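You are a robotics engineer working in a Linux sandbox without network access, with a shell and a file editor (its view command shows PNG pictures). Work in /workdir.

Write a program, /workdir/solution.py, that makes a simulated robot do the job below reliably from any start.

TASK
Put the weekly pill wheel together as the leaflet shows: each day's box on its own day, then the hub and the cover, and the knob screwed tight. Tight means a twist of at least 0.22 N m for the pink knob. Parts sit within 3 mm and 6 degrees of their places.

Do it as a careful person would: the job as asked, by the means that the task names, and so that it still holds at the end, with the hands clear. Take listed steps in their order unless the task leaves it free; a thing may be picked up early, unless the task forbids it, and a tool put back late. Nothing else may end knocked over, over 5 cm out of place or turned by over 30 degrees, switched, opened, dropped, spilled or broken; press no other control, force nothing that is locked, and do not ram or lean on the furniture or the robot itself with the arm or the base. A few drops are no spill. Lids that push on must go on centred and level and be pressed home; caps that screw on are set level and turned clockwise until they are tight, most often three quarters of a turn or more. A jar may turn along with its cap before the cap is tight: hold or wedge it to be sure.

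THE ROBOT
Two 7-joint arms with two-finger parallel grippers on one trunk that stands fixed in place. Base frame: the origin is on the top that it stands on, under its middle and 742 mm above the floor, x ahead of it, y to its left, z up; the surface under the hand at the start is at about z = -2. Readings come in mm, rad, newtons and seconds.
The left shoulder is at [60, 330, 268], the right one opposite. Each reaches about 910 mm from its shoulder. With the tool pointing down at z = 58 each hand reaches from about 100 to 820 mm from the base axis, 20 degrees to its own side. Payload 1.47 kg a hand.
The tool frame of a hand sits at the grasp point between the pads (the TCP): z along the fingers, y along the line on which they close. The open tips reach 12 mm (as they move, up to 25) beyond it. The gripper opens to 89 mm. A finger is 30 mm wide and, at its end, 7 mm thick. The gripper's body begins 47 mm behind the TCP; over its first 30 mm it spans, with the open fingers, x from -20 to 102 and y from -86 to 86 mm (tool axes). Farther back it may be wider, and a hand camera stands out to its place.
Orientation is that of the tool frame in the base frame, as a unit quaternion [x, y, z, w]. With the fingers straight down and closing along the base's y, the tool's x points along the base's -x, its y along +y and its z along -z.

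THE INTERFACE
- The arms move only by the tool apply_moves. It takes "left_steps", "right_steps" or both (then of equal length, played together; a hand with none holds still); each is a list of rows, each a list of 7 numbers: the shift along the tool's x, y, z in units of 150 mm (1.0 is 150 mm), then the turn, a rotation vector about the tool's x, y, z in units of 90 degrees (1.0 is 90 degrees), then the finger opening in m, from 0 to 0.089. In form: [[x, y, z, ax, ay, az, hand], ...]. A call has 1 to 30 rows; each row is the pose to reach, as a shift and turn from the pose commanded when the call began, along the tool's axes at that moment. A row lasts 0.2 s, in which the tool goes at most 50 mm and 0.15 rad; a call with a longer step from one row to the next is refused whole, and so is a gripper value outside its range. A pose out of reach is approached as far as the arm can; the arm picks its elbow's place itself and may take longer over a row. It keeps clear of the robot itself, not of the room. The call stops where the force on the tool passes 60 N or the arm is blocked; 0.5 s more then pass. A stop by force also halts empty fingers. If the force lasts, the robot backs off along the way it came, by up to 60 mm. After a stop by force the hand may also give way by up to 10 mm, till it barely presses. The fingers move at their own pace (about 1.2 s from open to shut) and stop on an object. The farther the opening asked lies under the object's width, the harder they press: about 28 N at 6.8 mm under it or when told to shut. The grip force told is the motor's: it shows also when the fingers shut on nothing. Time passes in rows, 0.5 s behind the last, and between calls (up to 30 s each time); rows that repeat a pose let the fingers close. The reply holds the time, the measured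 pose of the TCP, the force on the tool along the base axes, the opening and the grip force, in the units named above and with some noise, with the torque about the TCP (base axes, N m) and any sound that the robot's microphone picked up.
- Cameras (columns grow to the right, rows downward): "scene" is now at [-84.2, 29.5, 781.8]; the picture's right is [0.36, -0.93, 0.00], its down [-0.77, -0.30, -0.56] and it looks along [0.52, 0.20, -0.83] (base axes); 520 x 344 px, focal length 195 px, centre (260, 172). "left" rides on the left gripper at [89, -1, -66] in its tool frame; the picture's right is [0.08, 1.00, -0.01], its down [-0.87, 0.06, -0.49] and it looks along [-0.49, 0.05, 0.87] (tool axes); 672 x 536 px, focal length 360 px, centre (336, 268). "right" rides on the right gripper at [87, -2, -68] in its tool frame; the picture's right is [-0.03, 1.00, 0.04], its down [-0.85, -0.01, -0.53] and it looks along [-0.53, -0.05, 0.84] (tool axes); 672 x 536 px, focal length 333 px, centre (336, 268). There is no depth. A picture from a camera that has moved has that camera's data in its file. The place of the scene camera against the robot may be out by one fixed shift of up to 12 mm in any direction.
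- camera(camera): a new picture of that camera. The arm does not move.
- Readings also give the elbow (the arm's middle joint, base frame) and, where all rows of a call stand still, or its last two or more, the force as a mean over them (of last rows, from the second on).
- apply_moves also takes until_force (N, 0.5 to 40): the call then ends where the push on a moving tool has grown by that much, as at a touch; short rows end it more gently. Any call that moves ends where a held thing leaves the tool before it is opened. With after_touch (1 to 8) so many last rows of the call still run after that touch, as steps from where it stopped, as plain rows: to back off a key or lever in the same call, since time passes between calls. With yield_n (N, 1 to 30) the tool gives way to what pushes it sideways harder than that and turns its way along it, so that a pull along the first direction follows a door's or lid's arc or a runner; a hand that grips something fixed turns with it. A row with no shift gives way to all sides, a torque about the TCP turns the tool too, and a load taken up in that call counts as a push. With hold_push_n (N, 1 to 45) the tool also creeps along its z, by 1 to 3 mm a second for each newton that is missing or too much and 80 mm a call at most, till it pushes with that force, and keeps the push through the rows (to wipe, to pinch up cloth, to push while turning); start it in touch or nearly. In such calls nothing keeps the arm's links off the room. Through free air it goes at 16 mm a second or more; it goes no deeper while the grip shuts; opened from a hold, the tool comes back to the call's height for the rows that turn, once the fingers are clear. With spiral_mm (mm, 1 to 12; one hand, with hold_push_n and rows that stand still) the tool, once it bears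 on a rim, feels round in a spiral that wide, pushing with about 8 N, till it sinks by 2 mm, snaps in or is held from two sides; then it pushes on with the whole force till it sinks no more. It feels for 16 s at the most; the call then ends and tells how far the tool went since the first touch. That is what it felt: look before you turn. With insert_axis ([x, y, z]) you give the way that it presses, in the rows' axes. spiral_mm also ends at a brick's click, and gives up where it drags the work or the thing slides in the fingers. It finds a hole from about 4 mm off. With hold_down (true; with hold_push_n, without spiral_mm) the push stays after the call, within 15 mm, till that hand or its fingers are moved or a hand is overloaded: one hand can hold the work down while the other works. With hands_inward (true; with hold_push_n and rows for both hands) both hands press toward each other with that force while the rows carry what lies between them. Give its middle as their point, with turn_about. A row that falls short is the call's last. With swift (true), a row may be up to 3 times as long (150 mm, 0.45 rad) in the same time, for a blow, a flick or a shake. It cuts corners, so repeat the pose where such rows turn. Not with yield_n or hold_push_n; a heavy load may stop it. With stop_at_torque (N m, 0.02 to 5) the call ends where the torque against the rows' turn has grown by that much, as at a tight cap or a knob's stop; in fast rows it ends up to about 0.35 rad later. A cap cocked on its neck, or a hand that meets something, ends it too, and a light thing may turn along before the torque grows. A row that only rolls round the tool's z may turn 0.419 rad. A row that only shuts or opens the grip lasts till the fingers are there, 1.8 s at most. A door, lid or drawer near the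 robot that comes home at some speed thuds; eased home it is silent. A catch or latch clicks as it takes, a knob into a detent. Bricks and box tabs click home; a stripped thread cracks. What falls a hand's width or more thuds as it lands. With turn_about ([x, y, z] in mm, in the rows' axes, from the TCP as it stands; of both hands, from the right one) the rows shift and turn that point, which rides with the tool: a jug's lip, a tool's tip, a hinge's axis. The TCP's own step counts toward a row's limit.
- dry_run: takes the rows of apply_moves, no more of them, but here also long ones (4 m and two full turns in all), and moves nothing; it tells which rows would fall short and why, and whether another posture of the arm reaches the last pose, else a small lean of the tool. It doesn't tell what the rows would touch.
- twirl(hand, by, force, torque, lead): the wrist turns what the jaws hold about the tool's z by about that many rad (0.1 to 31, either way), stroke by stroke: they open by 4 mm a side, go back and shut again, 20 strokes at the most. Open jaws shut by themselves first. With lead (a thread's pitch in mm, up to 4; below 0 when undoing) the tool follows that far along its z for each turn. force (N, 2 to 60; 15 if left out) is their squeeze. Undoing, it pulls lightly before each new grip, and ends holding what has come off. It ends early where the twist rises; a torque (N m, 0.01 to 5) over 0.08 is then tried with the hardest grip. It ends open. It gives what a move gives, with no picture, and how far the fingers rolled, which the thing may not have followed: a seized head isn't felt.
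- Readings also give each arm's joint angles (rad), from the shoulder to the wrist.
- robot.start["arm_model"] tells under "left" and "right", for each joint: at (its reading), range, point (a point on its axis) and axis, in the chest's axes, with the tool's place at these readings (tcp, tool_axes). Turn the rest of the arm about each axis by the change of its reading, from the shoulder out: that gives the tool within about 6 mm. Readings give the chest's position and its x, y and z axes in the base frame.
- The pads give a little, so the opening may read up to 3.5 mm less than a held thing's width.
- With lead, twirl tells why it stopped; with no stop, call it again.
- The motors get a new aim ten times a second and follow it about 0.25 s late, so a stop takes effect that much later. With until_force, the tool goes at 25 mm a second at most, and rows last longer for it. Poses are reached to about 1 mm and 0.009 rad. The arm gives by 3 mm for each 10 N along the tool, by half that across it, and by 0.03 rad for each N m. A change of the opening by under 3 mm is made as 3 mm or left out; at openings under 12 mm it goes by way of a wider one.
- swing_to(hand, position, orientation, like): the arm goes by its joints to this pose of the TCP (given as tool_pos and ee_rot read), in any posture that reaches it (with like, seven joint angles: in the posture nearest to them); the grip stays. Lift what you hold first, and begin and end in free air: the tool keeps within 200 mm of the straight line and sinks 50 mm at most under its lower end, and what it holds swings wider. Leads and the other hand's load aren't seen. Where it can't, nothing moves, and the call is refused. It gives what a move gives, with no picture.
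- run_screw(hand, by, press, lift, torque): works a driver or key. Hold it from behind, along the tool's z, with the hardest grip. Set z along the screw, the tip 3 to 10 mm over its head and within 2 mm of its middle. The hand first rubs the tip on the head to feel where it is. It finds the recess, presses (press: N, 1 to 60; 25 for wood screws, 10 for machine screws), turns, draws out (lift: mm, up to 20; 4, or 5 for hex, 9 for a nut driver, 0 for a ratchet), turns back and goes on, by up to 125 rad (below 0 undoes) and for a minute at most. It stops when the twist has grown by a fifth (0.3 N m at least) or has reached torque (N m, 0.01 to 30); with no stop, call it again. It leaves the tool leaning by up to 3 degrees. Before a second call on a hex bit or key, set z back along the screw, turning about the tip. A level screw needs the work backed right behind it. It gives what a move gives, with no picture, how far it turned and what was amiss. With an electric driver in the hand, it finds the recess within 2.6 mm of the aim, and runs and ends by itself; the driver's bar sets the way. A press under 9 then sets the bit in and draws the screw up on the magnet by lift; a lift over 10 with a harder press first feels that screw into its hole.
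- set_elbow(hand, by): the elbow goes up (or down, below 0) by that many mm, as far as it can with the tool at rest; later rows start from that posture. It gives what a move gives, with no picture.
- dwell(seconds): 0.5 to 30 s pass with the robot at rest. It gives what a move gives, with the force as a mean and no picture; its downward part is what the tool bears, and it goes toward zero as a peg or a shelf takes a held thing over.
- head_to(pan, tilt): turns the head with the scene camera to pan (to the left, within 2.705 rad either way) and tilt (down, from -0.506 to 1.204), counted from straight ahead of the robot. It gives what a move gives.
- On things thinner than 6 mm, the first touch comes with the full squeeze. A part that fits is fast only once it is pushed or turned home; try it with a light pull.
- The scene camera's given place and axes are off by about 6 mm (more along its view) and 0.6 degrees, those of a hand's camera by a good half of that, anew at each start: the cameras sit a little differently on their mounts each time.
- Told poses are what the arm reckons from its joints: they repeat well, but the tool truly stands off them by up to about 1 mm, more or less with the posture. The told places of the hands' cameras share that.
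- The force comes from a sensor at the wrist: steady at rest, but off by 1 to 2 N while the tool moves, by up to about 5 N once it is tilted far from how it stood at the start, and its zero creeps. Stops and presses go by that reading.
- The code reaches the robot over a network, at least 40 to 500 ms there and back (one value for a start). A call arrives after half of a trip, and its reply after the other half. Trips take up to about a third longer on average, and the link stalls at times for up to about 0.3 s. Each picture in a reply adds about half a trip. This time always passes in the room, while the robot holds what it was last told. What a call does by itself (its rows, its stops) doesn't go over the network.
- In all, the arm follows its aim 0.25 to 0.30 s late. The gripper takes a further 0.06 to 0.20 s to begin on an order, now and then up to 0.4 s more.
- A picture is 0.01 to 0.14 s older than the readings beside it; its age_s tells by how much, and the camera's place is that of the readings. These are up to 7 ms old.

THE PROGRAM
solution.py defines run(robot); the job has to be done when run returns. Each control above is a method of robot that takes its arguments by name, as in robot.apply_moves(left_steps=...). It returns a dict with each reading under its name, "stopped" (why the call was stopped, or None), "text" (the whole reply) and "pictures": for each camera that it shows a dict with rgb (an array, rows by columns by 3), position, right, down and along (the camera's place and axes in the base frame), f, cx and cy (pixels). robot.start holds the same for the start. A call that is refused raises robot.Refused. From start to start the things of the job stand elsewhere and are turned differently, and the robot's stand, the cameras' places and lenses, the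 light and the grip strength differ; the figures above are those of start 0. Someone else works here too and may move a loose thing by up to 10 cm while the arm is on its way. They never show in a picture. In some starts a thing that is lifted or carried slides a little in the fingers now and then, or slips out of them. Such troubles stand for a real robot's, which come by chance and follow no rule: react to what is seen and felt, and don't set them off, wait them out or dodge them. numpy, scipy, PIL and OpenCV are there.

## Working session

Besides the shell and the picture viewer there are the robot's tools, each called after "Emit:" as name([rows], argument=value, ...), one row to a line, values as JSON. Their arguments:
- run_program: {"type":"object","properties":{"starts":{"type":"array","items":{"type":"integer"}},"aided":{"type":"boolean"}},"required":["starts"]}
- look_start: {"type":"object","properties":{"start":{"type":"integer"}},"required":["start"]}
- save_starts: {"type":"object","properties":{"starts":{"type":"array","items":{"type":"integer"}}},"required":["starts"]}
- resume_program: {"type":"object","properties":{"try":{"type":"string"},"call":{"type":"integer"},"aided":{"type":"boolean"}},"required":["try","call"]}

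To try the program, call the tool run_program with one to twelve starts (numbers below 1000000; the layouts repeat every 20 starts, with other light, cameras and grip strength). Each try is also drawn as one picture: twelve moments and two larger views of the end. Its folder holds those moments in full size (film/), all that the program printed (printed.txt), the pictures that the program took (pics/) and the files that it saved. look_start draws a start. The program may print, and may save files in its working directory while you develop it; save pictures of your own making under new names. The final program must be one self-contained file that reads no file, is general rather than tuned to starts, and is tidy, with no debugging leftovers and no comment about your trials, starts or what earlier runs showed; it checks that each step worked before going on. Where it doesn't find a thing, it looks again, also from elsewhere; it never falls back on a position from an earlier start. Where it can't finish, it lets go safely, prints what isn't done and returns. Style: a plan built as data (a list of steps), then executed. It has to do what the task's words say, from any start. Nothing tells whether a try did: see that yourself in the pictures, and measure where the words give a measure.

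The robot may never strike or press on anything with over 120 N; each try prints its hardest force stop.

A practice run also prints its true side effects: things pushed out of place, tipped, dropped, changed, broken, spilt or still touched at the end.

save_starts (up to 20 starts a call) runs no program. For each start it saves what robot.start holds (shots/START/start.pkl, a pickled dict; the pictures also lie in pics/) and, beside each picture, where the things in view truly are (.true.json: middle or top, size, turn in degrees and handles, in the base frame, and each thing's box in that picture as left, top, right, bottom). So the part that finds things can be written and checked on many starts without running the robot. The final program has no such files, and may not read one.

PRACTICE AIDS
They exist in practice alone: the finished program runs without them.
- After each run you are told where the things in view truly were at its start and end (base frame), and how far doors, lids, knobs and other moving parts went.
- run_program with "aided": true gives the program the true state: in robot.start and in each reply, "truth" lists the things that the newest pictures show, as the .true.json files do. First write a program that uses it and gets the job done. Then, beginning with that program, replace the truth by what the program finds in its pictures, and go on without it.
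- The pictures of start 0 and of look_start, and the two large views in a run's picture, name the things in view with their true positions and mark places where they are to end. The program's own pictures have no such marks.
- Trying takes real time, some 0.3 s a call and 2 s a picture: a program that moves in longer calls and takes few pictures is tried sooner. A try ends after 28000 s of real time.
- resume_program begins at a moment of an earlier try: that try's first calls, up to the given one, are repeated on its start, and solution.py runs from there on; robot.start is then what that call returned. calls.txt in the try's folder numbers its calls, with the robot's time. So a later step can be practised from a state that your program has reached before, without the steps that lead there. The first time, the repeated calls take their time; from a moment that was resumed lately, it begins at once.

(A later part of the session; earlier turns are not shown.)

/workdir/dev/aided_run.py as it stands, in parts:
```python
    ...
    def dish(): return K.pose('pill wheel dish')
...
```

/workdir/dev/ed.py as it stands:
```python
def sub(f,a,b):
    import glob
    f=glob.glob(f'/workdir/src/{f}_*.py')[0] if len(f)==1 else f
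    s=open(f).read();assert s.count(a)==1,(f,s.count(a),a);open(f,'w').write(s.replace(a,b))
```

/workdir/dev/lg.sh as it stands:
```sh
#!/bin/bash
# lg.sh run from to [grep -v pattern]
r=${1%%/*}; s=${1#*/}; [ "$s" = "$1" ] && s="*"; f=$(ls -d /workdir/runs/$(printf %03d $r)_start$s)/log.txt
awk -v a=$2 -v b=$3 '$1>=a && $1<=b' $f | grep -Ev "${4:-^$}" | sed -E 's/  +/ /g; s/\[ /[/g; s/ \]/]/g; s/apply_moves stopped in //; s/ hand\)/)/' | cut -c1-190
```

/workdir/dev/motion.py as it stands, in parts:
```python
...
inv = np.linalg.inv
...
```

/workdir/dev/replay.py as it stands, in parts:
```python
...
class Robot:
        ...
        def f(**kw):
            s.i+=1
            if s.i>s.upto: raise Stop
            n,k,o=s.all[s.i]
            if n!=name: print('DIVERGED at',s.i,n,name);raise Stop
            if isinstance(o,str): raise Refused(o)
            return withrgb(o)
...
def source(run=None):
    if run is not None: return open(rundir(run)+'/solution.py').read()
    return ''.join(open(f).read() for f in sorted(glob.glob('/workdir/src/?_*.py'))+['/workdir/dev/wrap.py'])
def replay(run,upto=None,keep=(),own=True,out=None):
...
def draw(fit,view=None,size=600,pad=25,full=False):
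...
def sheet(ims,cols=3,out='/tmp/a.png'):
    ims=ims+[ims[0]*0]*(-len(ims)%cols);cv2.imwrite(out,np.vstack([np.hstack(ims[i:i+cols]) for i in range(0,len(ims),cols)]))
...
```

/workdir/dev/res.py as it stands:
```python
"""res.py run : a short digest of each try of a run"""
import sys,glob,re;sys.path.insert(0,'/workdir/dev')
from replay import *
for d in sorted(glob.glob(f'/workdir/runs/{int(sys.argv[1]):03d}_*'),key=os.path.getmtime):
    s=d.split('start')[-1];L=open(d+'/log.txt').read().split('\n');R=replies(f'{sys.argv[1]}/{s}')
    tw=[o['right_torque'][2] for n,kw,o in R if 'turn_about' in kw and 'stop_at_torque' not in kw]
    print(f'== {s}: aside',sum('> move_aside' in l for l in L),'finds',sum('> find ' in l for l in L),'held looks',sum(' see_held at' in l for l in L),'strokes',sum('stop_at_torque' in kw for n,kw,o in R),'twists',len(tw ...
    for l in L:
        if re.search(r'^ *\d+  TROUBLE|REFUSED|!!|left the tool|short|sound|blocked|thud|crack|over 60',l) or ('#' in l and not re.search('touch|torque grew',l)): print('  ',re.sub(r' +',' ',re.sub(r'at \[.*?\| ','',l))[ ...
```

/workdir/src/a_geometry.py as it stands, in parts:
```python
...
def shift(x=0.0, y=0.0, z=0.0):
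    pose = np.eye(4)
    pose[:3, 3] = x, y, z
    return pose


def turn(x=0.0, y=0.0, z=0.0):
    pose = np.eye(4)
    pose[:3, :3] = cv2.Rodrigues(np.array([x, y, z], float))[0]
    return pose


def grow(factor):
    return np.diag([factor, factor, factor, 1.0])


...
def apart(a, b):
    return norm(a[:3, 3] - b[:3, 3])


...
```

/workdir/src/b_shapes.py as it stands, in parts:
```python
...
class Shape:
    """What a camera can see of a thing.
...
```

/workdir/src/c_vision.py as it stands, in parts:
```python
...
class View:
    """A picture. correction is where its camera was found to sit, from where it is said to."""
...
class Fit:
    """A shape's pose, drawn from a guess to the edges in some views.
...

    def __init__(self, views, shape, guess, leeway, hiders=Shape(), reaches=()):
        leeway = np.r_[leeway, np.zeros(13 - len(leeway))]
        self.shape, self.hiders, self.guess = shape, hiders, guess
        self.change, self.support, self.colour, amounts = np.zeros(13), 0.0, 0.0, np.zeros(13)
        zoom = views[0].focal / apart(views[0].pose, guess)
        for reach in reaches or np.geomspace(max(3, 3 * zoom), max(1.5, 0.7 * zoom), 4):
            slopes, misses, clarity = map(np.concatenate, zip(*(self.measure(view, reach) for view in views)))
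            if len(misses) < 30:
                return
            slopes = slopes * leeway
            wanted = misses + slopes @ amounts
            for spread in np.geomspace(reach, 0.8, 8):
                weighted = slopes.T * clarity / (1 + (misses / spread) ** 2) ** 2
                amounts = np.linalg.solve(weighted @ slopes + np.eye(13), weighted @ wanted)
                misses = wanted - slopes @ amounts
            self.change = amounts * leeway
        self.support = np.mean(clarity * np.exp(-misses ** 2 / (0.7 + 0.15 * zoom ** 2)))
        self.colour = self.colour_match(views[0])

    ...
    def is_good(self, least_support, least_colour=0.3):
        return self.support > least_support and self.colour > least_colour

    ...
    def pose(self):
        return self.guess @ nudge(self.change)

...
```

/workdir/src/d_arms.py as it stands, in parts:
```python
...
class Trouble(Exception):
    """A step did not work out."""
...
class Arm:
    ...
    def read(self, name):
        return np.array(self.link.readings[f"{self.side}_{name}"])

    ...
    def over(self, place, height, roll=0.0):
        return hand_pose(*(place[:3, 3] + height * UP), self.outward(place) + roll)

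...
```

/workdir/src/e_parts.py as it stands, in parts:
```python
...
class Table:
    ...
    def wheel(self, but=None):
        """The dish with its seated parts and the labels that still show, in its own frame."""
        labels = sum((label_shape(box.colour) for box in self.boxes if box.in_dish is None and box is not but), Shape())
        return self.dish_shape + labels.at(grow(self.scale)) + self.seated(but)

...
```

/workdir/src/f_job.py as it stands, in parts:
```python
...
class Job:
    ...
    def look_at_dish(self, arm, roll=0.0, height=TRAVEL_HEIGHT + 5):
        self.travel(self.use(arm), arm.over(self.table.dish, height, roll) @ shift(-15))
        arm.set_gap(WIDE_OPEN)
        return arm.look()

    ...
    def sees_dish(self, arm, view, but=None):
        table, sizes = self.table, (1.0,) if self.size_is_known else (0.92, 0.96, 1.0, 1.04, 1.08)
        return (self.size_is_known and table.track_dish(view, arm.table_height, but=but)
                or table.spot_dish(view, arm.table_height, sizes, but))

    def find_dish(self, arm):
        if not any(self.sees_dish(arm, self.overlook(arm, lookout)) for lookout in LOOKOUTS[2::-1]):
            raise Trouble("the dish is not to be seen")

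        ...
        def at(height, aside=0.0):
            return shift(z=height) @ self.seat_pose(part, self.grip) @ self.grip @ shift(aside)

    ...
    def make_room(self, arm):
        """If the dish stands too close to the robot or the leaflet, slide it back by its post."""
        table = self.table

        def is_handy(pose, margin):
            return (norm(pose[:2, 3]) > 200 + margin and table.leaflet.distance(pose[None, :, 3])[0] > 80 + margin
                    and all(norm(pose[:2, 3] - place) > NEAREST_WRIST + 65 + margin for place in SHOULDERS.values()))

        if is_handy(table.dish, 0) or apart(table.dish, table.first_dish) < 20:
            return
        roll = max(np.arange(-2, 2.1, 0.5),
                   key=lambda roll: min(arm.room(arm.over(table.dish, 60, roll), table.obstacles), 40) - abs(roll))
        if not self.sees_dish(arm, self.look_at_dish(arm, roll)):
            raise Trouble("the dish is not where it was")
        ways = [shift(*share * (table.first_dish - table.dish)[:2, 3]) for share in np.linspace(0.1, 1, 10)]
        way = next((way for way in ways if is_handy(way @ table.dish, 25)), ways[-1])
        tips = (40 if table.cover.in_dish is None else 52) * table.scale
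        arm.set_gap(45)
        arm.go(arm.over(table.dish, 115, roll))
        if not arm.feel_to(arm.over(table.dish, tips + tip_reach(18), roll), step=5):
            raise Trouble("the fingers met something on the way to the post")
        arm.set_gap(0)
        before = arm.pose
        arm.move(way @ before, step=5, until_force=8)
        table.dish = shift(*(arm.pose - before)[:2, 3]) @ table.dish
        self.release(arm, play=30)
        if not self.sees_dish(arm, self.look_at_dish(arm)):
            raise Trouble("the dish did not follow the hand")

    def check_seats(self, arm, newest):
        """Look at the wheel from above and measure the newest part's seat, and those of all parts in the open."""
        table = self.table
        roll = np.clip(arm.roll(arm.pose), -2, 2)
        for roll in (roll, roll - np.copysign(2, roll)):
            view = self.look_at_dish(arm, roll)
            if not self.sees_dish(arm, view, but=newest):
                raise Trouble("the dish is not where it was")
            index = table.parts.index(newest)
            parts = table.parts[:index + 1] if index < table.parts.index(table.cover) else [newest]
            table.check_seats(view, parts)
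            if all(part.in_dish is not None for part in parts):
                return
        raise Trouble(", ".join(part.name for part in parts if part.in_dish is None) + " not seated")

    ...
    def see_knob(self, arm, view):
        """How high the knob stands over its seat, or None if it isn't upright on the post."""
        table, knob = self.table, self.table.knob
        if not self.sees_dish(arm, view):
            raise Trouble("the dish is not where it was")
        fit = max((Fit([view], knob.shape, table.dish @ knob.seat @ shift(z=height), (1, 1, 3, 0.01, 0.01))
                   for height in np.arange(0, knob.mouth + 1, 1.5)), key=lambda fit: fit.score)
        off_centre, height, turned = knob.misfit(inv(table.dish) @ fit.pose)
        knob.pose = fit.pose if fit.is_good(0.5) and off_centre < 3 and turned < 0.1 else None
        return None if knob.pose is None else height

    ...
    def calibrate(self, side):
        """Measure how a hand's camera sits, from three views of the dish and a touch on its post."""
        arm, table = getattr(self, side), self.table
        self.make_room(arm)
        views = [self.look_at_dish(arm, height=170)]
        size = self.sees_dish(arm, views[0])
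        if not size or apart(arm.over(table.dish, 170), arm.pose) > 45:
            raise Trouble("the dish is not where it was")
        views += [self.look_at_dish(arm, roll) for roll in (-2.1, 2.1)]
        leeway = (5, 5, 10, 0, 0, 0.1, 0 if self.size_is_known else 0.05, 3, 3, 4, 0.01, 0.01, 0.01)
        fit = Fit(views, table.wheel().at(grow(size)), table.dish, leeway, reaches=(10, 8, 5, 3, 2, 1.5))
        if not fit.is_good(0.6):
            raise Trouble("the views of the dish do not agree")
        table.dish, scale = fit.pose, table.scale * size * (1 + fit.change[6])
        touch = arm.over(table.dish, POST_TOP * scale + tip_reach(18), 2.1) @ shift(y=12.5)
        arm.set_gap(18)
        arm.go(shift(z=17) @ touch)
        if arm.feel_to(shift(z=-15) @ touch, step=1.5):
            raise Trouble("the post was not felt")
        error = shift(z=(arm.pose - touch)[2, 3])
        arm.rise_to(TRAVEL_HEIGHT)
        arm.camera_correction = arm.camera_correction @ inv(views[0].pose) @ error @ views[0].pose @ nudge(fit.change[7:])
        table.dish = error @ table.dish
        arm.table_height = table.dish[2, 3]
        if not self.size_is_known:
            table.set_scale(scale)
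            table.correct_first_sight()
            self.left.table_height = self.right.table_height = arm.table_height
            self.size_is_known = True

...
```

Emit:
run_program(starts=[16,4,6,19,13,7], aided=true)

```text
start 16: the program ran to its end; ended at 125 s after 53 calls; force stops 0; side effects: none; picture: runs/041_start16/film.png
truly, at the start (base frame, mm): pill wheel dish middle [303.0, 67.0, 20.0], turned -134.0 degrees; red day box middle [464.0, 233.0, 8.0], turned -147.0 degrees; orange day box middle [292.0, 219.0, 8.0], turned 87.0 degrees; yellow day box middle [360.0, 342.0, 8.0], turned 122.0 degrees; green day box middle [309.0, 308.0, 8.0], turned -106.0 degrees; teal day box middle [435.0, 350.0, 8.0], turned 84.0 degrees; blue day box middle [360.0, 237.0, 8.0], turned -177.0 degrees; purple day box middle [357.0, 410.0, 8.0], turned -105.0 degrees; gray hub middle [294.0, -309.0, 9.0], turned 124.0 degrees; clear cover middle [337.0, -180.0, 6.0], turned 4.0 degrees; pink knob middle [389.0, -323.0, 5.0], turned 134.0 degrees; pill wheel leaflet middle [623.0, 58.0, 124.0], turned -87.0 degrees; cover tray middle [341.0, -209.0, -3.0], turned -86.0 degrees; day box tray middle [370.0, 328.0, -3.0], turned -89.0 degrees
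truly, at the end (base frame, mm): pill wheel dish middle [303.0, 67.0, 20.0], turned -134.0 degrees; red day box middle [464.0, 233.0, 8.0], turned -147.0 degrees; orange day box middle [292.0, 219.0, 8.0], turned 87.0 degrees; yellow day box middle [360.0, 342.0, 8.0], turned 122.0 degrees; green day box middle [309.0, 308.0, 8.0], turned -106.0 degrees; teal day box middle [435.0, 350.0, 8.0], turned 84.0 degrees; blue day box middle [360.0, 237.0, 8.0], turned -177.0 degrees; purple day box middle [357.0, 410.0, 8.0], turned -105.0 degrees; gray hub middle [294.0, -309.0, 9.0], turned 124.0 degrees; clear cover middle [337.0, -180.0, 6.0], turned 4.0 degrees; pink knob middle [389.0, -323.0, 5.0], turned 134.0 degrees; day box tray middle [370.0, 328.0, -3.0], turned -89.0 degrees; pill wheel leaflet middle [623.0, 58.0, 124.0], turned -87.0 degrees; cover tray middle [341.0, -209.0, -3.0], turned -86.0 degrees; blue pajama top middle [324.0, 601.0, 21.0], its own corners (two of the hem, then the upper outer ends) [[348.0, 612.0, 4.0], [325.0, 620.0, -7.0], [258.0, 685.0, -7.0], [357.0, 503.0, 7.0]], the middle of its top edge [274.0, 580.0, -7.0], 22% lying open
calibrate right: the views of the dish do not agree
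calibrate right: the views of the dish do not agree
calibrate right: the views of the dish do not agree
calibrate right: the views of the dish do not agree
calibrate right: the views of the dish do not agree
calibrate right: the views of the dish do not agree
not done: calibrate right, calibrate left, install green box, install yellow box, install orange box, install red box, install purple box, install blue box, install teal box, install hub, install cover, screw_on, tighten, inspect

start 4: the program ran to its end; ended at 133 s after 53 calls; force stops 0; side effects: none; picture: runs/041_start4/film.png
truly, at the start (base frame, mm): pill wheel dish middle [265.0, 75.0, 28.0], turned -122.0 degrees; red day box middle [301.0, 415.0, 14.0], turned 101.0 degrees; orange day box middle [305.0, 349.0, 14.0], turned -10.0 degrees; yellow day box middle [296.0, 252.0, 14.0], turned -112.0 degrees; green day box middle [235.0, 356.0, 14.0], turned 173.0 degrees; teal day box middle [218.0, 277.0, 14.0], turned 173.0 degrees; blue day box middle [361.0, 263.0, 14.0], turned 45.0 degrees; purple day box middle [393.0, 331.0, 14.0], turned -173.0 degrees; gray hub middle [192.0, -358.0, 15.0], turned 177.0 degrees; clear cover middle [253.0, -219.0, 12.0], turned -34.0 degrees; pink knob middle [306.0, -352.0, 11.0], turned 74.0 degrees; pill wheel leaflet middle [547.0, 18.0, 128.0], turned -96.0 degrees; day box tray middle [297.0, 342.0, 1.0], turned -100.0 degrees; cover tray middle [251.0, -261.0, 1.0], turned -93.0 degrees; blue pajama top middle [320.0, 586.0, 25.0], its own corners (two of the hem, then the upper outer ends) [[345.0, 593.0, 7.0], [323.0, 604.0, -3.0], [266.0, 677.0, -4.0], [340.0, 484.0, 11.0]], the middle of its top edge [267.0, 571.0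, -3.0], 22% lying open
truly, at the end (base frame, mm): pill wheel dish middle [265.0, 75.0, 28.0], turned -122.0 degrees; red day box middle [301.0, 415.0, 14.0], turned 101.0 degrees; orange day box middle [305.0, 349.0, 14.0], turned -10.0 degrees; yellow day box middle [296.0, 252.0, 14.0], turned -112.0 degrees; green day box middle [235.0, 356.0, 14.0], turned 173.0 degrees; teal day box middle [218.0, 277.0, 14.0], turned 173.0 degrees; blue day box middle [361.0, 263.0, 14.0], turned 45.0 degrees; purple day box middle [393.0, 331.0, 14.0], turned -173.0 degrees; gray hub middle [192.0, -358.0, 15.0], turned 177.0 degrees; clear cover middle [253.0, -219.0, 12.0], turned -34.0 degrees; pink knob middle [306.0, -352.0, 11.0], turned 74.0 degrees; pill wheel leaflet middle [547.0, 18.0, 128.0], turned -96.0 degrees; day box tray middle [297.0, 342.0, 1.0], turned -100.0 degrees; blue pajama top middle [320.0, 586.0, 25.0], its own corners (two of the hem, then the upper outer ends) [[345.0, 593.0, 7.0], [323.0, 604.0, -3.0], [266.0, 677.0, -4.0], [340.0, 484.0, 11.0]], the middle of its top edge [267.0, 571.0, -3.0], 22% lying open; cover tray middle [251.0, -261.0, 1.0], turned -93.0 degrees
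calibrate right: the views of the dish do not agree
calibrate right: the views of the dish do not agree
calibrate right: the views of the dish do not agree
calibrate right: the views of the dish do not agree
calibrate right: the views of the dish do not agree
calibrate right: the views of the dish do not agree
not done: calibrate right, calibrate left, install green box, install yellow box, install orange box, install red box, install purple box, install blue box, install teal box, install hub, install cover, screw_on, tighten, inspect

start 6: the program ran to its end; ended at 118 s after 53 calls; force stops 0; side effects: none; picture: runs/041_start6/film.png
truly, at the start (base frame, mm): pill wheel dish middle [261.0, -19.0, 25.0], turned -16.0 degrees; red day box middle [308.0, 155.0, 12.0], turned 74.0 degrees; orange day box middle [379.0, 226.0, 12.0], turned 35.0 degrees; yellow day box middle [232.0, 246.0, 12.0], turned 68.0 degrees; green day box middle [397.0, 127.0, 12.0], turned -119.0 degrees; teal day box middle [235.0, 131.0, 12.0], turned 160.0 degrees; blue day box middle [305.0, 219.0, 12.0], turned 23.0 degrees; purple day box middle [325.0, 318.0, 12.0], turned -135.0 degrees; gray hub middle [204.0, -383.0, 13.0], turned 30.0 degrees; clear cover middle [288.0, -254.0, 10.0], turned 41.0 degrees; pink knob middle [305.0, -368.0, 10.0], turned -62.0 degrees; pill wheel leaflet middle [541.0, -19.0, 127.0], turned -95.0 degrees; day box tray middle [311.0, 230.0, 0.0], turned -92.0 degrees; cover tray middle [281.0, -292.0, 0.0], turned -90.0 degrees
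truly, at the end (base frame, mm): pill wheel dish middle [261.0, -19.0, 25.0], turned -16.0 degrees; red day box middle [308.0, 155.0, 12.0], turned 74.0 degrees; orange day box middle [379.0, 226.0, 12.0], turned 35.0 degrees; yellow day box middle [232.0, 246.0, 12.0], turned 68.0 degrees; green day box middle [397.0, 127.0, 12.0], turned -119.0 degrees; teal day box middle [235.0, 131.0, 12.0], turned 160.0 degrees; blue day box middle [305.0, 219.0, 12.0], turned 23.0 degrees; purple day box middle [325.0, 318.0, 12.0], turned -135.0 degrees; gray hub middle [204.0, -383.0, 13.0], turned 30.0 degrees; clear cover middle [288.0, -254.0, 10.0], turned 41.0 degrees; pink knob middle [305.0, -368.0, 10.0], turned -62.0 degrees; pill wheel leaflet middle [541.0, -19.0, 127.0], turned -95.0 degrees; blue pajama top middle [311.0, 532.0, 24.0], its own corners (two of the hem, then the upper outer ends) [[337.0, 540.0, 7.0], [315.0, 551.0, -4.0], [256.0, 624.0, -4.0], [332.0, 431.0, 10.0]], the middle of its top edge [259.0, 517.0, -4.0], 22% lying open; day box tray middle [311.0, 230.0, 0.0], turned -92.0 degrees; cover tray middle [281.0, -292.0, 0.0], turned -90.0 degrees
calibrate right: the views of the dish do not agree
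calibrate right: the views of the dish do not agree
calibrate right: the views of the dish do not agree
calibrate right: the views of the dish do not agree
calibrate right: the views of the dish do not agree
calibrate right: the views of the dish do not agree
not done: calibrate right, calibrate left, install green box, install yellow box, install orange box, install red box, install purple box, install blue box, install teal box, install hub, install cover, screw_on, tighten, inspect

start 19: the program ran to its end; ended at 642 s after 347 calls; force stops 0; side effects: none; picture: runs/041_start19/film.png
truly, at the start (base frame, mm): pill wheel dish middle [232.0, -20.0, 27.0], turned 19.0 degrees; red day box middle [193.0, 226.0, 15.0], turned 163.0 degrees; orange day box middle [298.0, 131.0, 15.0], turned 88.0 degrees; yellow day box middle [219.0, 151.0, 15.0], turned 16.0 degrees; green day box middle [362.0, 138.0, 15.0], turned -177.0 degrees; teal day box middle [290.0, 213.0, 15.0], turned 138.0 degrees; blue day box middle [354.0, 234.0, 15.0], turned 121.0 degrees; purple day box middle [251.0, 326.0, 15.0], turned -85.0 degrees; gray hub middle [277.0, -352.0, 16.0], turned 77.0 degrees; clear cover middle [296.0, -247.0, 13.0], turned -40.0 degrees; pink knob middle [366.0, -357.0, 12.0], turned -73.0 degrees; cover tray middle [315.0, -271.0, 3.0], turned -81.0 degrees; pill wheel leaflet middle [541.0, 4.0, 130.0], turned -80.0 degrees; day box tray middle [274.0, 231.0, 3.0], turned -81.0 degrees
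truly, at the end (base frame, mm): pill wheel dish middle [228.0, -23.0, 27.0], turned 16.0 degrees; red day box middle [241.0, -71.0, 16.0], turned 15.0 degrees; orange day box middle [198.0, -64.0, 16.0], turned -36.0 degrees; yellow day box middle [177.0, -25.0, 16.0], turned -87.0 degrees; green day box middle [194.0, 17.0, 16.0], turned -139.0 degrees; teal day box middle [236.0, 28.0, 16.0], turned 169.0 degrees; blue day box middle [272.0, 2.0, 16.0], turned 118.0 degrees; purple day box middle [273.0, -42.0, 16.0], turned 67.0 degrees; gray hub middle [228.0, -23.0, 16.0], turned 134.0 degrees; clear cover middle [228.0, -23.0, 35.0], turned -13.0 degrees; pink knob middle [228.0, -23.0, 62.0], turned -65.0 degrees; pill wheel leaflet middle [541.0, 4.0, 130.0], turned -80.0 degrees; day box tray middle [274.0, 231.0, 3.0], turned -81.0 degrees; blue pajama top middle [225.0, 531.0, 27.0], its own corners (two of the hem, then the upper outer ends) [[248.0, 543.0, 9.0], [225.0, 549.0, -1.0], [154.0, 610.0, -2.0], [265.0, 435.0, 13.0]], the middle of its top edge [177.0, 506.0, -1.0], 22% lying open; cover tray middle [315.0, -271.0, 3.0], turned -81.0 degrees
screw_on: the dish is not where it was
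screw_on: the dish is not where it was
screw_on: the dish is not where it was
screw_on: the dish is not where it was
screw_on: the dish is not where it was
screw_on: the dish is not where it was
not done: screw_on, tighten, inspect

start 13: the program ran to its end; ended at 115 s after 51 calls; force stops 0; side effects: none; picture: runs/041_start13/film.png
truly, at the start (base frame, mm): pill wheel dish middle [261.0, -96.0, 24.0], turned 112.0 degrees; red day box middle [325.0, 186.0, 11.0], turned 113.0 degrees; orange day box middle [263.0, 195.0, 11.0], turned -86.0 degrees; yellow day box middle [242.0, 109.0, 11.0], turned 70.0 degrees; green day box middle [393.0, 199.0, 11.0], turned -94.0 degrees; teal day box middle [396.0, 78.0, 11.0], turned -89.0 degrees; blue day box middle [330.0, 288.0, 11.0], turned 159.0 degrees; purple day box middle [316.0, 87.0, 11.0], turned 39.0 degrees; gray hub middle [210.0, -459.0, 12.0], turned -15.0 degrees; clear cover middle [259.0, -327.0, 9.0], turned 165.0 degrees; pink knob middle [307.0, -434.0, 9.0], turned -167.0 degrees; cover tray middle [277.0, -351.0, 0.0], turned -92.0 degrees; day box tray middle [324.0, 191.0, -1.0], turned -97.0 degrees; pill wheel leaflet middle [544.0, -106.0, 127.0], turned -97.0 degrees
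truly, at the end (base frame, mm): pill wheel dish middle [261.0, -96.0, 24.0], turned 112.0 degrees; red day box middle [325.0, 186.0, 11.0], turned 113.0 degrees; orange day box middle [263.0, 195.0, 11.0], turned -86.0 degrees; yellow day box middle [242.0, 109.0, 11.0], turned 70.0 degrees; green day box middle [393.0, 199.0, 11.0], turned -94.0 degrees; teal day box middle [396.0, 78.0, 11.0], turned -89.0 degrees; blue day box middle [330.0, 288.0, 11.0], turned 159.0 degrees; purple day box middle [316.0, 87.0, 11.0], turned 39.0 degrees; gray hub middle [210.0, -459.0, 12.0], turned -15.0 degrees; clear cover middle [259.0, -327.0, 9.0], turned 165.0 degrees; pink knob middle [307.0, -434.0, 9.0], turned -167.0 degrees; pill wheel leaflet middle [544.0, -106.0, 127.0], turned -97.0 degrees; blue pajama top middle [301.0, 474.0, 24.0], its own corners (two of the hem, then the upper outer ends) [[326.0, 482.0, 6.0], [304.0, 492.0, -4.0], [245.0, 564.0, -5.0], [323.0, 372.0, 10.0]], the middle of its top edge [249.0, 457.0, -4.0], 22% lying open; day box tray middle [324.0, 191.0, -1.0], turned -97.0 degrees; cover tray middle [277.0, -351.0, 0.0], turned -92.0 degrees
calibrate right: the views of the dish do not agree
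calibrate right: the views of the dish do not agree
calibrate right: the views of the dish do not agree
calibrate right: the views of the dish do not agree
calibrate right: the views of the dish do not agree
calibrate right: the views of the dish do not agree
not done: calibrate right, calibrate left, install green box, install yellow box, install orange box, install red box, install purple box, install blue box, install teal box, install hub, install cover, screw_on, tighten, inspect

start 7: the program ran to its end; ended at 1547 s after 740 calls; force stops 0; side effects: none; picture: runs/041_start7/film.png
truly, at the start (base frame, mm): pill wheel dish middle [399.0, 81.0, 21.0], turned 106.0 degrees; red day box middle [261.0, 394.0, 8.0], turned -166.0 degrees; orange day box middle [373.0, 315.0, 8.0], turned -88.0 degrees; yellow day box middle [199.0, 317.0, 8.0], turned -103.0 degrees; green day box middle [291.0, 312.0, 8.0], turned 169.0 degrees; teal day box middle [219.0, 245.0, 8.0], turned 27.0 degrees; blue day box middle [300.0, 230.0, 8.0], turned 96.0 degrees; purple day box middle [359.0, 244.0, 8.0], turned -64.0 degrees; gray hub middle [311.0, -342.0, 9.0], turned 117.0 degrees; clear cover middle [341.0, -200.0, 6.0], turned -43.0 degrees; pink knob middle [423.0, -292.0, 5.0], turned -143.0 degrees; day box tray middle [287.0, 321.0, -4.0], turned -80.0 degrees; pill wheel leaflet middle [602.0, 89.0, 123.0], turned -82.0 degrees; cover tray middle [350.0, -228.0, -4.0], turned -81.0 degrees; blue pajama top middle [259.0, 600.0, 20.0], its own corners (two of the hem, then the upper outer ends) [[282.0, 612.0, 2.0], [259.0, 618.0, -8.0], [187.0, 678.0, -9.0], [300.0, 505.0, 6.0]], the middle of its top edge [211.0, 574.0, -8.0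], 22% lying open
truly, at the end (base frame, mm): pill wheel dish middle [388.0, 93.0, 21.0], turned 95.0 degrees; red day box middle [439.0, 97.0, 9.0], turned 95.0 degrees; orange day box middle [424.0, 54.0, 9.0], turned 43.0 degrees; yellow day box middle [381.0, 42.0, 9.0], turned -8.0 degrees; green day box middle [343.0, 66.0, 9.0], turned -59.0 degrees; teal day box middle [339.0, 111.0, 9.0], turned -110.0 degrees; blue day box middle [371.0, 143.0, 9.0], turned -162.0 degrees; purple day box middle [416.0, 135.0, 9.0], turned 146.0 degrees; clear cover middle [388.0, 93.0, 29.0], turned -36.0 degrees; pink knob middle [388.0, 93.0, 51.0], turned -54.0 degrees; day box tray middle [287.0, 321.0, -4.0], turned -80.0 degrees; cover tray middle [350.0, -228.0, -4.0], turned -81.0 degrees; blue pajama top middle [259.0, 600.0, 20.0], its own corners (two of the hem, then the upper outer ends) [[282.0, 612.0, 2.0], [259.0, 618.0, -8.0], [187.0, 678.0, -9.0], [300.0, 505.0, 6.0]], the middle of its top edge [211.0, 574.0, -8.0], 22% lying open; pill wheel leaflet middle [602.0, 89.0, 123.0], turned -82.0 degrees
calibrate left: the views of the dish do not agree
calibrate left: the views of the dish do not agree
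calibrate left: the views of the dish do not agree
tighten: the fingers met something on the way to the knob
tighten: the fingers met something on the way to the knob
knob tightened with 0.30 N m
the pill wheel is put together
```

```bash
cd /workdir && python - <<'EOF'
import sys;sys.path.insert(0,'/workdir/dev')
from replay import *
ims=[]
for s in(16,4,6,13):
    ns=replay(f'41/{s}',12,keep=range(13));f=[f for f in ns['_G'].fits if len(f.views)==3][0]
    print(s,f.support,f.colour,f.change[:3],f.change[5:7],f.change[7:10],f.change[10:]*1000,f.pose[:3,3])
    if s in(16,4): ims+=[draw(f,v,480) for v in f.views]
sheet(ims)
EOF
```

```text
calibrate right: the views of the dish do not agree
16 0.5299776513978907 0.976209589263849 [  0.7    0.58 -13.36] [0.01 0.07] [-0.24 -1.71 -3.96] [ 3.37 -2.32 -6.86] [306.83  65.61 -13.46]
calibrate right: the views of the dish do not agree
4 0.5651946135779258 0.9706043733490838 [ 0.4   1.09 -9.05] [0.   0.04] [ 0.38  0.49 -1.31] [ 4.68 -0.6  -5.83] [264.54  77.67  -9.07]
calibrate right: the views of the dish do not agree
6 0.5755037639491005 0.9855409316849291 [0.06 0.14 8.26] [-0.02 -0.04] [0.88 1.66 1.74] [ 1.54 -8.87 16.63] [263.04 -16.06   8.2 ]
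calibrate right: the views of the dish do not agree
13 0.5538331746974998 0.9508543555609769 [-0.37 -0.56 -4.54] [-0.04  0.02] [ 3.98 -1.73 -0.37] [ -1.88 -23.33  36.91] [256.16 -97.12  -4.55]
```

View /tmp/a.png

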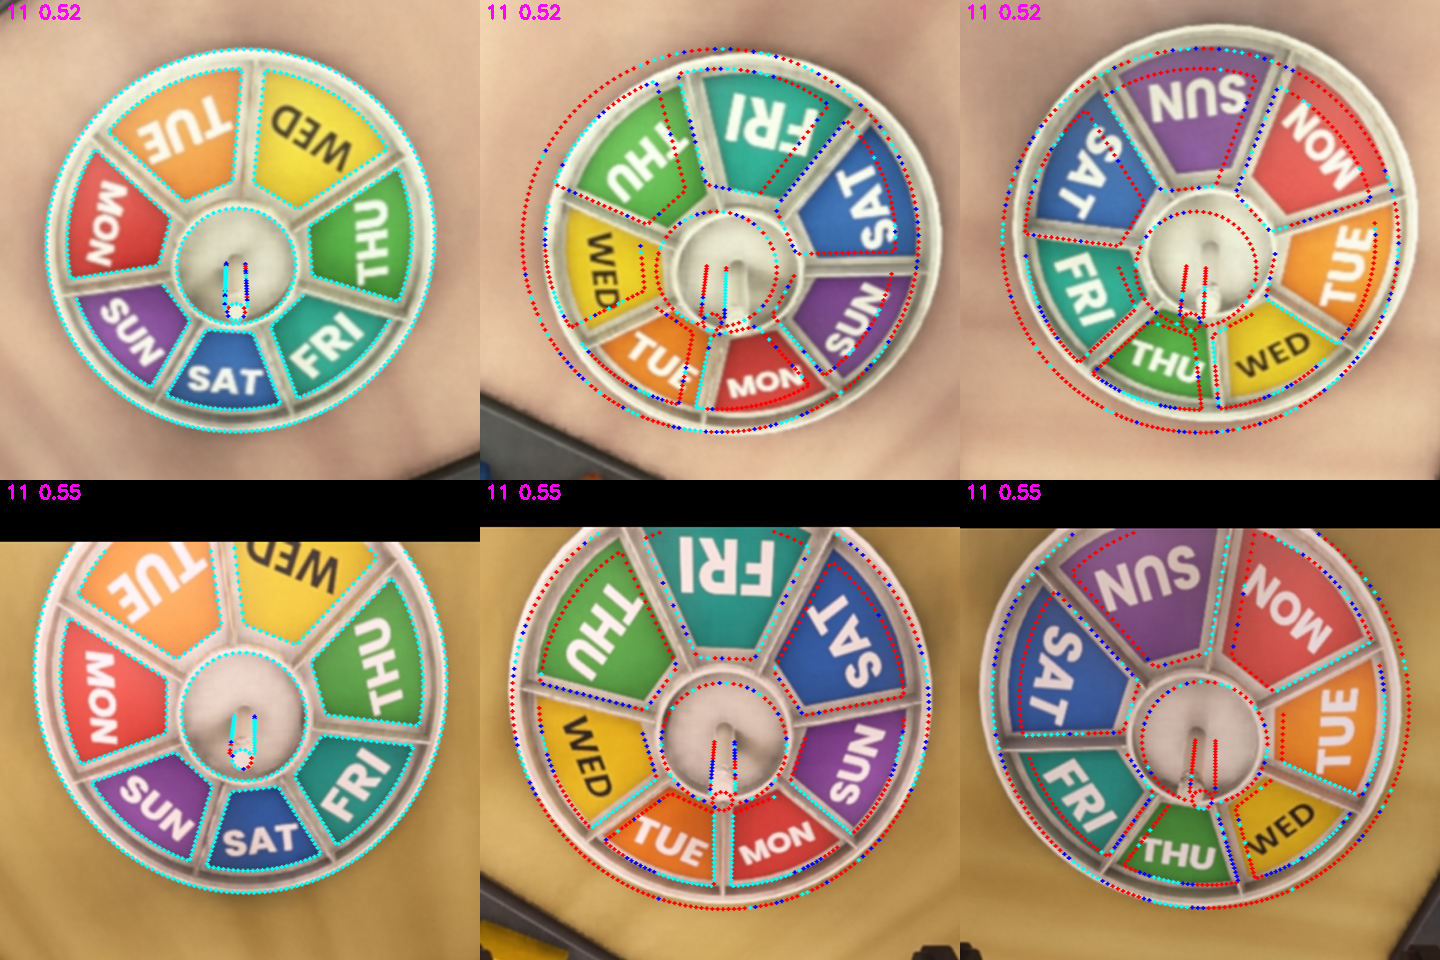

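```bash
cd /workdir && python - <<'EOF'
import sys;sys.path.insert(0,'/workdir/dev')
from replay import *
exec(source());A=[]
for d in sorted(glob.glob('/workdir/shots/*')):
    st=pickle.load(open(d+'/start.pkl','rb'))
    for c in('left','right'):
        v=View(st['pictures'][c]);T=shift(*st[c+'_tool_pos'])@turn(*Rotation.from_quat(st[c+'_ee_rot']).as_rotvec());M=inv(T)@v.pose
        t=np.degrees(np.arctan2(-M[0,2],M[2,2]));h=np.degrees(np.arctan(268/v.focal))
        A.append([*M[:3,3],t,np.degrees(np.arcsin(M[1,2])),v.focal,t-h,t+h,np.degrees(np.arctan(336/v.focal))])
print('x y z tilt side f top bottom half');print(np.percentile(A,[0,10,50,90,100],axis=0).round())
EOF
python dev/res.py 41 | tail -22; dev/lg.sh 41/19 270 300 'see_held'
```

```text
x y z tilt side f top bottom half
[[ 84.  -6. -70.  26.  -4. 310. -14.  62.  41.]
 [ 85.  -4. -69.  27.  -3. 316. -11.  63.  42.]
 [ 89.  -1. -66.  31.   0. 348.  -7.  69.  44.]
 [ 93.   4. -64.  35.   3. 377.  -2.  73.  47.]
 [ 96.   6. -62.  36.   4. 389.   1.  76.  47.]]
    51 TROUBLE calibrate the views of the dish do not agree
== 16: aside 0 finds 0 held looks 0 strokes 0 twists 0 []
    11 TROUBLE calibrate the views of the dish do not agree
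    19 TROUBLE calibrate the views of the dish do not agree
    27 TROUBLE calibrate the views of the dish do not agree
    35 TROUBLE calibrate the views of the dish do not agree
    43 TROUBLE calibrate the views of the dish do not agree
    51 TROUBLE calibrate the views of the dish do not agree
== 19: aside 2 finds 4 held looks 27 strokes 4 twists 0 []
    300 TROUBLE screw_on the dish is not where it was
    306 TROUBLE screw_on the dish is not where it was
    323 TROUBLE screw_on the dish is not where it was
    332 TROUBLE screw_on the dish is not where it was
    337 TROUBLE screw_on the dish is not where it was
    344 TROUBLE screw_on the dish is not where it was
== 7: aside 3 finds 4 held looks 27 strokes 19 twists 78 [0.16, 0.29, 0.11, 0.31, 0.18, 0.29, 0.15, 0.31]
    25 TROUBLE calibrate the views of the dish do not agree
    34 TROUBLE calibrate the views of the dish do not agree
    42 TROUBLE calibrate the views of the dish do not agree
    178 check_seats gre!![ 2.67 -3.03 0.01] ora[ 0.48 -0.14 0. ] at [441.3 50.5 -4.8] tilt 0.0/0 err [-0.7 -0.5 0.2] 0.4 scores 94/100 93/100 92/100
    632 TROUBLE tighten the fingers met something on the way to the knob
    682 TROUBLE tighten the fingers met something on the way to the knob
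 273 track_dish True at [231.6 -20.4 -2.2] tilt 0.0/0 err [0.6 0.6 0.8] 0.9 yaw 19.0 scores 56/54
 273 check_seats at [231.6 -20.4 -2.2] tilt 0.0/0 err [0.6 0.6 0.8] 0.9 yaw 19.0 | cov[0.42 0.34 0.03] at [230.9 -20.6 25.1] tilt 1.7/0 err [0.1 0.6 1.1] scores 63/100 54/100
 273 > screw_on t=482.4
 273 > find knob t=482.4
 275 track_dish True at [229.7 -24.4 -2.2] tilt 0.0/0 err [-1.3 -3.4 0.8] 0.9 yaw 19.0 scores 55/35 32/32
 275 spot knob False none (true ([366.0, -357.0, 12.0], 0)) scores 57/100 21/100 26/65 2/11
 275 spot knob False none (true ([366.0, -357.0, 12.0], 0)) scores 57/100 31/87 26/100 24/67
 275 spot knob False none (true ([366.0, -357.0, 12.0], 0)) scores 49/100 33/86 28/67 2/11
 277 track_dish True at [228.2 -24.5 -2.1] tilt 0.0/0 err [-2.8 -3.5 0.9] 0.5 yaw 19.0 scores 59/22 59/21
 277 spot knob True at [366.7 -357.9 6.8] tilt 0.0/0 err [0.7 -0.9 4.8] yaw -73.0 scores 69/100 68/100 13/11
 280 spot knob True at [367.6 -357.4 3.] tilt 0.0/0 err [1.6 -0.4 1.] yaw -73.0 scores 76/100 74/100 25/100
 284 pick knob lean 0.00 True roll 0.09 gap -0.31 room 99.21
 288 track_dish True at [230.8 -20.8 -2.6] tilt 0.0/0 err [-0.2 0.2 0.4] 0.9 yaw 19.0 scores 60/49 26/46
 291 # row 3 (right): touch 
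 292 track_dish True at [229.9 -21.9 -2.5] tilt 0.0/0 err [-0.1 0.1 0.5] 0.9 yaw 19.0 scores 48/50
 295 twist True F [0.2 0.7 5.2] T [-0.12 0.12 0.02] [-150.0, 18.0]
 300 track_dish False at [229.9 -21.9 -2.5] tilt 0.0/0 err [0.9 0.1 0.5] 1.9 yaw 18.0 scores 42/33 42/32
 300 spot_dish None at [229.9 -21.9 -2.5] tilt 0.0/0 err [0.9 0.1 0.5] 1.9 yaw 18.0 scores 43/33 43/32 29/31 25/22
 300 TROUBLE see_knob the dish is not where it was
 300 TROUBLE screw_on the dish is not where it was
 300 > recover t=539.5
```

```bash
cd /workdir && python - <<'EOF'
exec(open('dev/ed.py').read())
sub('c','''hiders=Shape(), reaches=()):
        leeway = np.r_[leeway, np.zeros(13 - len(leeway))]
        self.shape, self.hiders, self.guess = shape, hiders, guess
        self.change, self.support, self.colour, amounts = np.zeros(13), 0.0, 0.0, np.zeros(13)
        zoom =''','''hiders=Shape(), reaches=(), camera_shift=(0, 0, 0)):
        self.shape, self.hiders, self.guess = shape, hiders, guess
        self.change, self.support, self.colour = np.r_[np.zeros(7), camera_shift, 0, 0, 0], 0.0, 0.0
        leeway = np.r_[leeway, np.zeros(13 - len(leeway))] + 1e-9
        amounts = self.change / leeway
        zoom =''')
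sub('f','''height, roll) @ shift(-15))''','''height, roll) @ shift(5))''')
sub('f','''        views = [self.look_at_dish(arm, height=170)]
        size = self.sees_dish(arm, views[0])
        if not size or apart(arm.over(table.dish, 170), arm.pose) > 45:
            raise Trouble("the dish is not where it was")
        views += [self.look_at_dish(arm, roll) for roll in (-2.1, 2.1)]
        leeway = (5, 5, 10, 0, 0, 0.1, 0 if self.size_is_known else 0.05, 3, 3, 4, 0.01, 0.01, 0.01)
        fit = Fit(views, table.wheel().at(grow(size)), table.dish, leeway, reaches=(10, 8, 5, 3, 2, 1.5))
        if not fit.is_good(0.6):
''','''        views, places = [], []
        for roll, height in ((0, 220), (-2.1, 140), (2.1, 110)):
            views.append(self.look_at_dish(arm, roll, height))
            size = self.require_dish(arm, views[-1])
            places.append(table.dish[:, 3])
        misses = np.mean(places, 0) - places
        leeway = (5, 5, 10, 0, 0, 0.1, 0 if self.size_is_known else 0.05, 3, 3, 4, 0.01, 0.01, 0.01)
        fit = Fit(views, table.wheel().at(grow(size)), shift(*misses[-1, :3]) @ table.dish, leeway,
                  reaches=(8, 6, 4, 3, 2, 1.5),
                  camera_shift=np.mean([inv(view.pose)[:3] @ miss for view, miss in zip(views, misses)], 0))
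        if not fit.is_good(0.7):
''')
sub('f','''    def find_dish(''','''    def require_dish(self, arm, view, but=None):
        size = self.sees_dish(arm, view, but)
        if not size:
            raise Trouble("the dish is not where it was")
        return size

    def find_dish(''')
sub('f','''        if not self.sees_dish(arm, self.look_at_dish(arm, roll)):
            raise Trouble("the dish is not where it was")
''','''        self.require_dish(arm, self.look_at_dish(arm, roll))
''')
sub('f','''        if not self.sees_dish(arm, self.look_at_dish(arm)):
            raise Trouble("the dish did not follow the hand")
''','''        self.require_dish(arm, self.look_at_dish(arm))
''')
sub('f','''            if not self.sees_dish(arm, view, but=newest):
                raise Trouble("the dish is not where it was")
''','''            self.require_dish(arm, view, but=newest)
''')
sub('f','''        if not self.sees_dish(arm, view):
            raise Trouble("the dish is not where it was")
''','''        self.require_dish(arm, view)
''')
EOF
grep ' calibrate [0-9]' runs/04[01]*/log.txt | sed -E 's/ +/ /g' | cut -c6-200; python dev/replay.py 41/19 275 300 >/dev/null;  dev/lg.sh 41/7 440 700 'see_held|track_dish|see_knob' | sed -E 's/twist True F //' | awk '{printf "%s | ", $0; if (NR%3==0) print ""}' | head -24
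```

```text
040_start0/log.txt: 15 calibrate 165.44 [168.0, 168.0, 65.0] at [255.5 46. -0.8] tilt 0.0/0 err [ 0.5 -1. 1.2] 0.0 yaw -91.0 [ 1.87 1.73 -1.23] 0.91 scores 95/98 93/98 48/98
040_start0/log.txt: 26 calibrate 165.44 [168.0, 168.0, 65.0] at [255.5 46.3 -0.6] tilt 0.0/0 err [ 0.5 -0.7 1.4] 0.4 yaw -91.0 [-1.19 -0.39 6.44] 0.92 scores 93/100 51/99 39/97
040_start36/log.txt: 14 calibrate 144.00 [145.0, 145.0, 56.0] at [302.9 66.1 -7.8] tilt 0.0/0 err [-0.1 -0.9 0.2] 0.4 yaw -134.0 [ 1.05 -2.45 4.77] 0.89 scores 94/97 92/97
040_start36/log.txt: 25 calibrate 144.00 [145.0, 145.0, 56.0] at [302.7 66.2 -7.7] tilt 0.0/0 err [-0.3 0.2 0.3] -0.0 yaw -134.0 [-0.36 -0.51 3.81] 0.90 scores 90/100 56/100
041_start19/log.txt: 15 calibrate 155.55 [156.0, 156.0, 60.0] at [232. -20.5 -2.2] tilt 0.0/0 err [ 0. -0.5 0.8] 0.5 yaw 19.0 [-0.61 1.74 1.43] 0.84 scores 84/100
041_start19/log.txt: 26 calibrate 155.55 [156.0, 156.0, 60.0] at [231.8 -20.4 -2. ] tilt 0.0/0 err [-0.2 0.6 1. ] -0.2 yaw 19.0 [-1.74 -0.81 -4.92] 0.91 scores 91/100 67/100 61/100
041_start7/log.txt: 15 calibrate 160.98 [160.0, 160.0, 61.0] at [399.3 80.7 -9.8] tilt 0.0/0 err [ 0.3 -0.3 0.2] 0.1 yaw 106.0 [-0.6 -1.26 3.09] 0.92 scores 92/100 91/100
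041_start7/log.txt: 54 calibrate 160.98 [160.0, 160.0, 61.0] at [398. 80.3 -10. ] tilt 0.0/0 err [-1. -0.7 -0. ] 0.6 yaw 106.0 [-0.19 0.13 8.52] 0.94 scores 95/98 59/98 43/98 45/92
 443 [0.8 1.8 4.2] T [-0.03 0.13 0.] [8.0, 98.0] |  453 [0.7 1.3 3.5] T [0.04 0.14 0.01] [94.0, 98.0] |  462 # row 3 (right): the torque grew by the amount asked  | 
 462 twist False F [0.4 -0.4 0.7] T [0.07 0.1 -0.07] [77.0, 95.0] |  464 > tighten t=1012.6 |  473 > brace t=1029.9 | 
 477 # row 6 (left): touch  |  486 [3.2 1.9 0.6] T [-0.17 0.05 0.05] [65.0, 95.0] |  487 [1.2 1.1 0.9] T [-0.16 -0.17 0.07] [54.0, 95.0] | 
 491 [2.8 1.7 0.4] T [-0.17 0.1 0.09] [43.0, 95.0] |  492 [3.1 2.4 0.4] T [-0.15 0.12 0.08] [31.0, 95.0] |  496 [3.8 2.1 0.9] T [-0.22 0.04 0.16] [18.0, 95.0] | 
 497 [4. 1.9 0.8] T [-0.17 0.03 0.2] [7.0, 95.0] |  501 [1.3 0.9 3.3] T [-0.18 -0.11 0.3] [-3.0, 95.0] |  502 [3. 2.3 1.] T [-0.18 -0.04 0.18] [-8.0, 95.0] | 
 506 [3.9 3.1 0.8] T [-0.19 0.04 0.28] [-14.0, 95.0] |  507 [4.6 3.1 0.7] T [-0.2 0.05 0.31] [-25.0, 95.0] |  511 [3.9 2.2 0.5] T [-0.15 0.01 0.21] [-25.0, 95.0] | 
 512 [4.9 2.3 0.6] T [-0.14 -0.15 0.31] [-25.0, 95.0] |  516 [3.3 2.8 0.5] T [-0.13 -0.03 0.19] [-25.0, 95.0] |  517 [3.4 1.1 1.4] T [-0.19 -0.09 0.29] [-26.0, 94.0] | 
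 521 [0.2 0.6 0.6] T [-0.16 -0.07 0.14] [-26.0, 94.0] |  522 [2.5 0.3 0.5] T [-0.17 0. 0.17] [-26.0, 94.0] |  526 [3.3 2.6 1.1] T [-0.04 -0.1 0.14] [-26.0, 94.0] | 
 527 [4. 2.3 0.5] T [-0.16 0.1 0.22] [-26.0, 94.0] |  531 [0.5 3.2 0.8] T [-0.13 -0.03 0.21] [-26.0, 94.0] |  532 [0.3 1.1 0.5] T [-0.19 0.04 0.19] [-26.0, 94.0] | 
 536 [3.1 2.9 0.7] T [-0.13 -0.09 0.21] [-27.0, 94.0] |  537 [3.3 2.5 0.6] T [-0.15 0.03 0.13] [-27.0, 94.0] |  541 [3.9 3.4 0.7] T [-0.15 0.02 0.23] [-27.0, 94.0] | 
 542 [3.5 2.2 0.3] T [-0.12 0.06 0.09] [-27.0, 94.0] |  546 [3.9 3.2 0.6] T [-0.15 0.01 0.23] [-28.0, 94.0] |  547 [4.7 3.7 0.7] T [-0.17 0.1 0.14] [-28.0, 94.0] | 
 551 [4. 3.3 0.4] T [-0.11 -0.04 0.22] [-28.0, 94.0] |  552 [4.1 1.9 0.6] T [-0.13 0.04 0.08] [-28.0, 94.0] |  556 [3.3 3.1 0.5] T [-0.17 -0.03 0.28] [-28.0, 94.0] | 
 557 [2.6 2. 0.2] T [-0.11 -0.04 0.07] [-28.0, 94.0] |  561 [3.6 3.6 0.5] T [-0.11 -0.08 0.22] [-28.0, 94.0] |  562 [3.7 2.9 0.4] T [-0.21 0.04 0.07] [-28.0, 94.0] | 
 566 [3.2 3.4 0.8] T [-0.15 -0.05 0.22] [-29.0, 94.0] |  567 [2.5 0.9 0.8] T [-0.18 0.03 0.05] [-29.0, 94.0] |  571 [3.8 3.2 1.] T [-0.19 0.09 0.23] [-29.0, 94.0] | 
 572 [3.4 1. 1.4] T [-0.16 0.1 0.05] [-29.0, 94.0] |  576 [3.3 3.2 1.6] T [-0.17 -0.02 0.24] [-30.0, 94.0] |  577 [4.5 2.4 0.5] T [-0.15 0.05 0.07] [-30.0, 94.0] | 
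 581 [5. 4. 0.8] T [-0.16 -0.05 0.28] [-30.0, 94.0] |  582 [4.3 3.1 0.2] T [-0.18 0.02 0.09] [-30.0, 94.0] |  586 [4.7 4.3 0.9] T [-0.19 -0.1 0.27] [-31.0, 94.0] | 
 587 [3.7 2. 1.] T [-0.21 -0.02 0.1] [-31.0, 94.0] |  591 [3.8 3.1 0.6] T [-0.14 -0.03 0.28] [-31.0, 94.0] |  592 [2.9 1.9 0.7] T [-0.16 0.02 0.11] [-31.0, 94.0] | 
 596 [4.4 4.2 0.5] T [-0.16 -0.05 0.26] [-31.0, 94.0] |  597 [3.7 2.2 0.8] T [-0.21 -0.01 0.11] [-31.0, 94.0] |  601 [3.6 2.9 0.6] T [-0.2 0.01 0.26] [-32.0, 94.0] | 
 602 [3.1 1.6 0.7] T [-0.2 0.04 0.08] [-32.0, 94.0] |  606 [4.3 4.2 0.7] T [-0.15 -0.11 0.28] [-32.0, 94.0] |  607 [3.7 2.1 0.6] T [-0.18 0.04 0.14] [-32.0, 94.0] | 
 611 [4.3 3.8 0.4] T [-0.18 -0.01 0.26] [-32.0, 94.0] |  612 [4.3 3.7 0.6] T [-0.18 0.06 0.08] [-32.0, 94.0] |  616 [3.9 3.6 0.7] T [-0.19 -0.13 0.27] [-32.0, 94.0] | 
 617 [4.3 2.5 0.7] T [-0.2 -0.01 0.11] [-32.0, 94.0] |  621 [5.8 4.7 0.8] T [-0.16 -0.04 0.24] [-32.0, 94.0] |  622 [4.5 3.4 0.5] T [-0.18 0.01 0.07] [-32.0, 94.0] | 
 626 [6.2 4.2 0.5] T [-0.15 -0.07 0.23] [-33.0, 94.0] |  627 [5.7 2.7 0.6] T [-0.17 -0.08 0.12] [-33.0, 94.0] |  632 TROUBLE tighten the fingers met something on the way to the knob | 
 632 > recover t=1336.4 |  632 > find_dish right t=1336.4 |  636 > tighten t=1343.3 | 
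 643 > brace t=1356.5 |  647 # row 6 (left): touch  |  656 [3.7 4. 0.5] T [-0.15 -0.01 0.29] [-40.0, 95.0] | 
```

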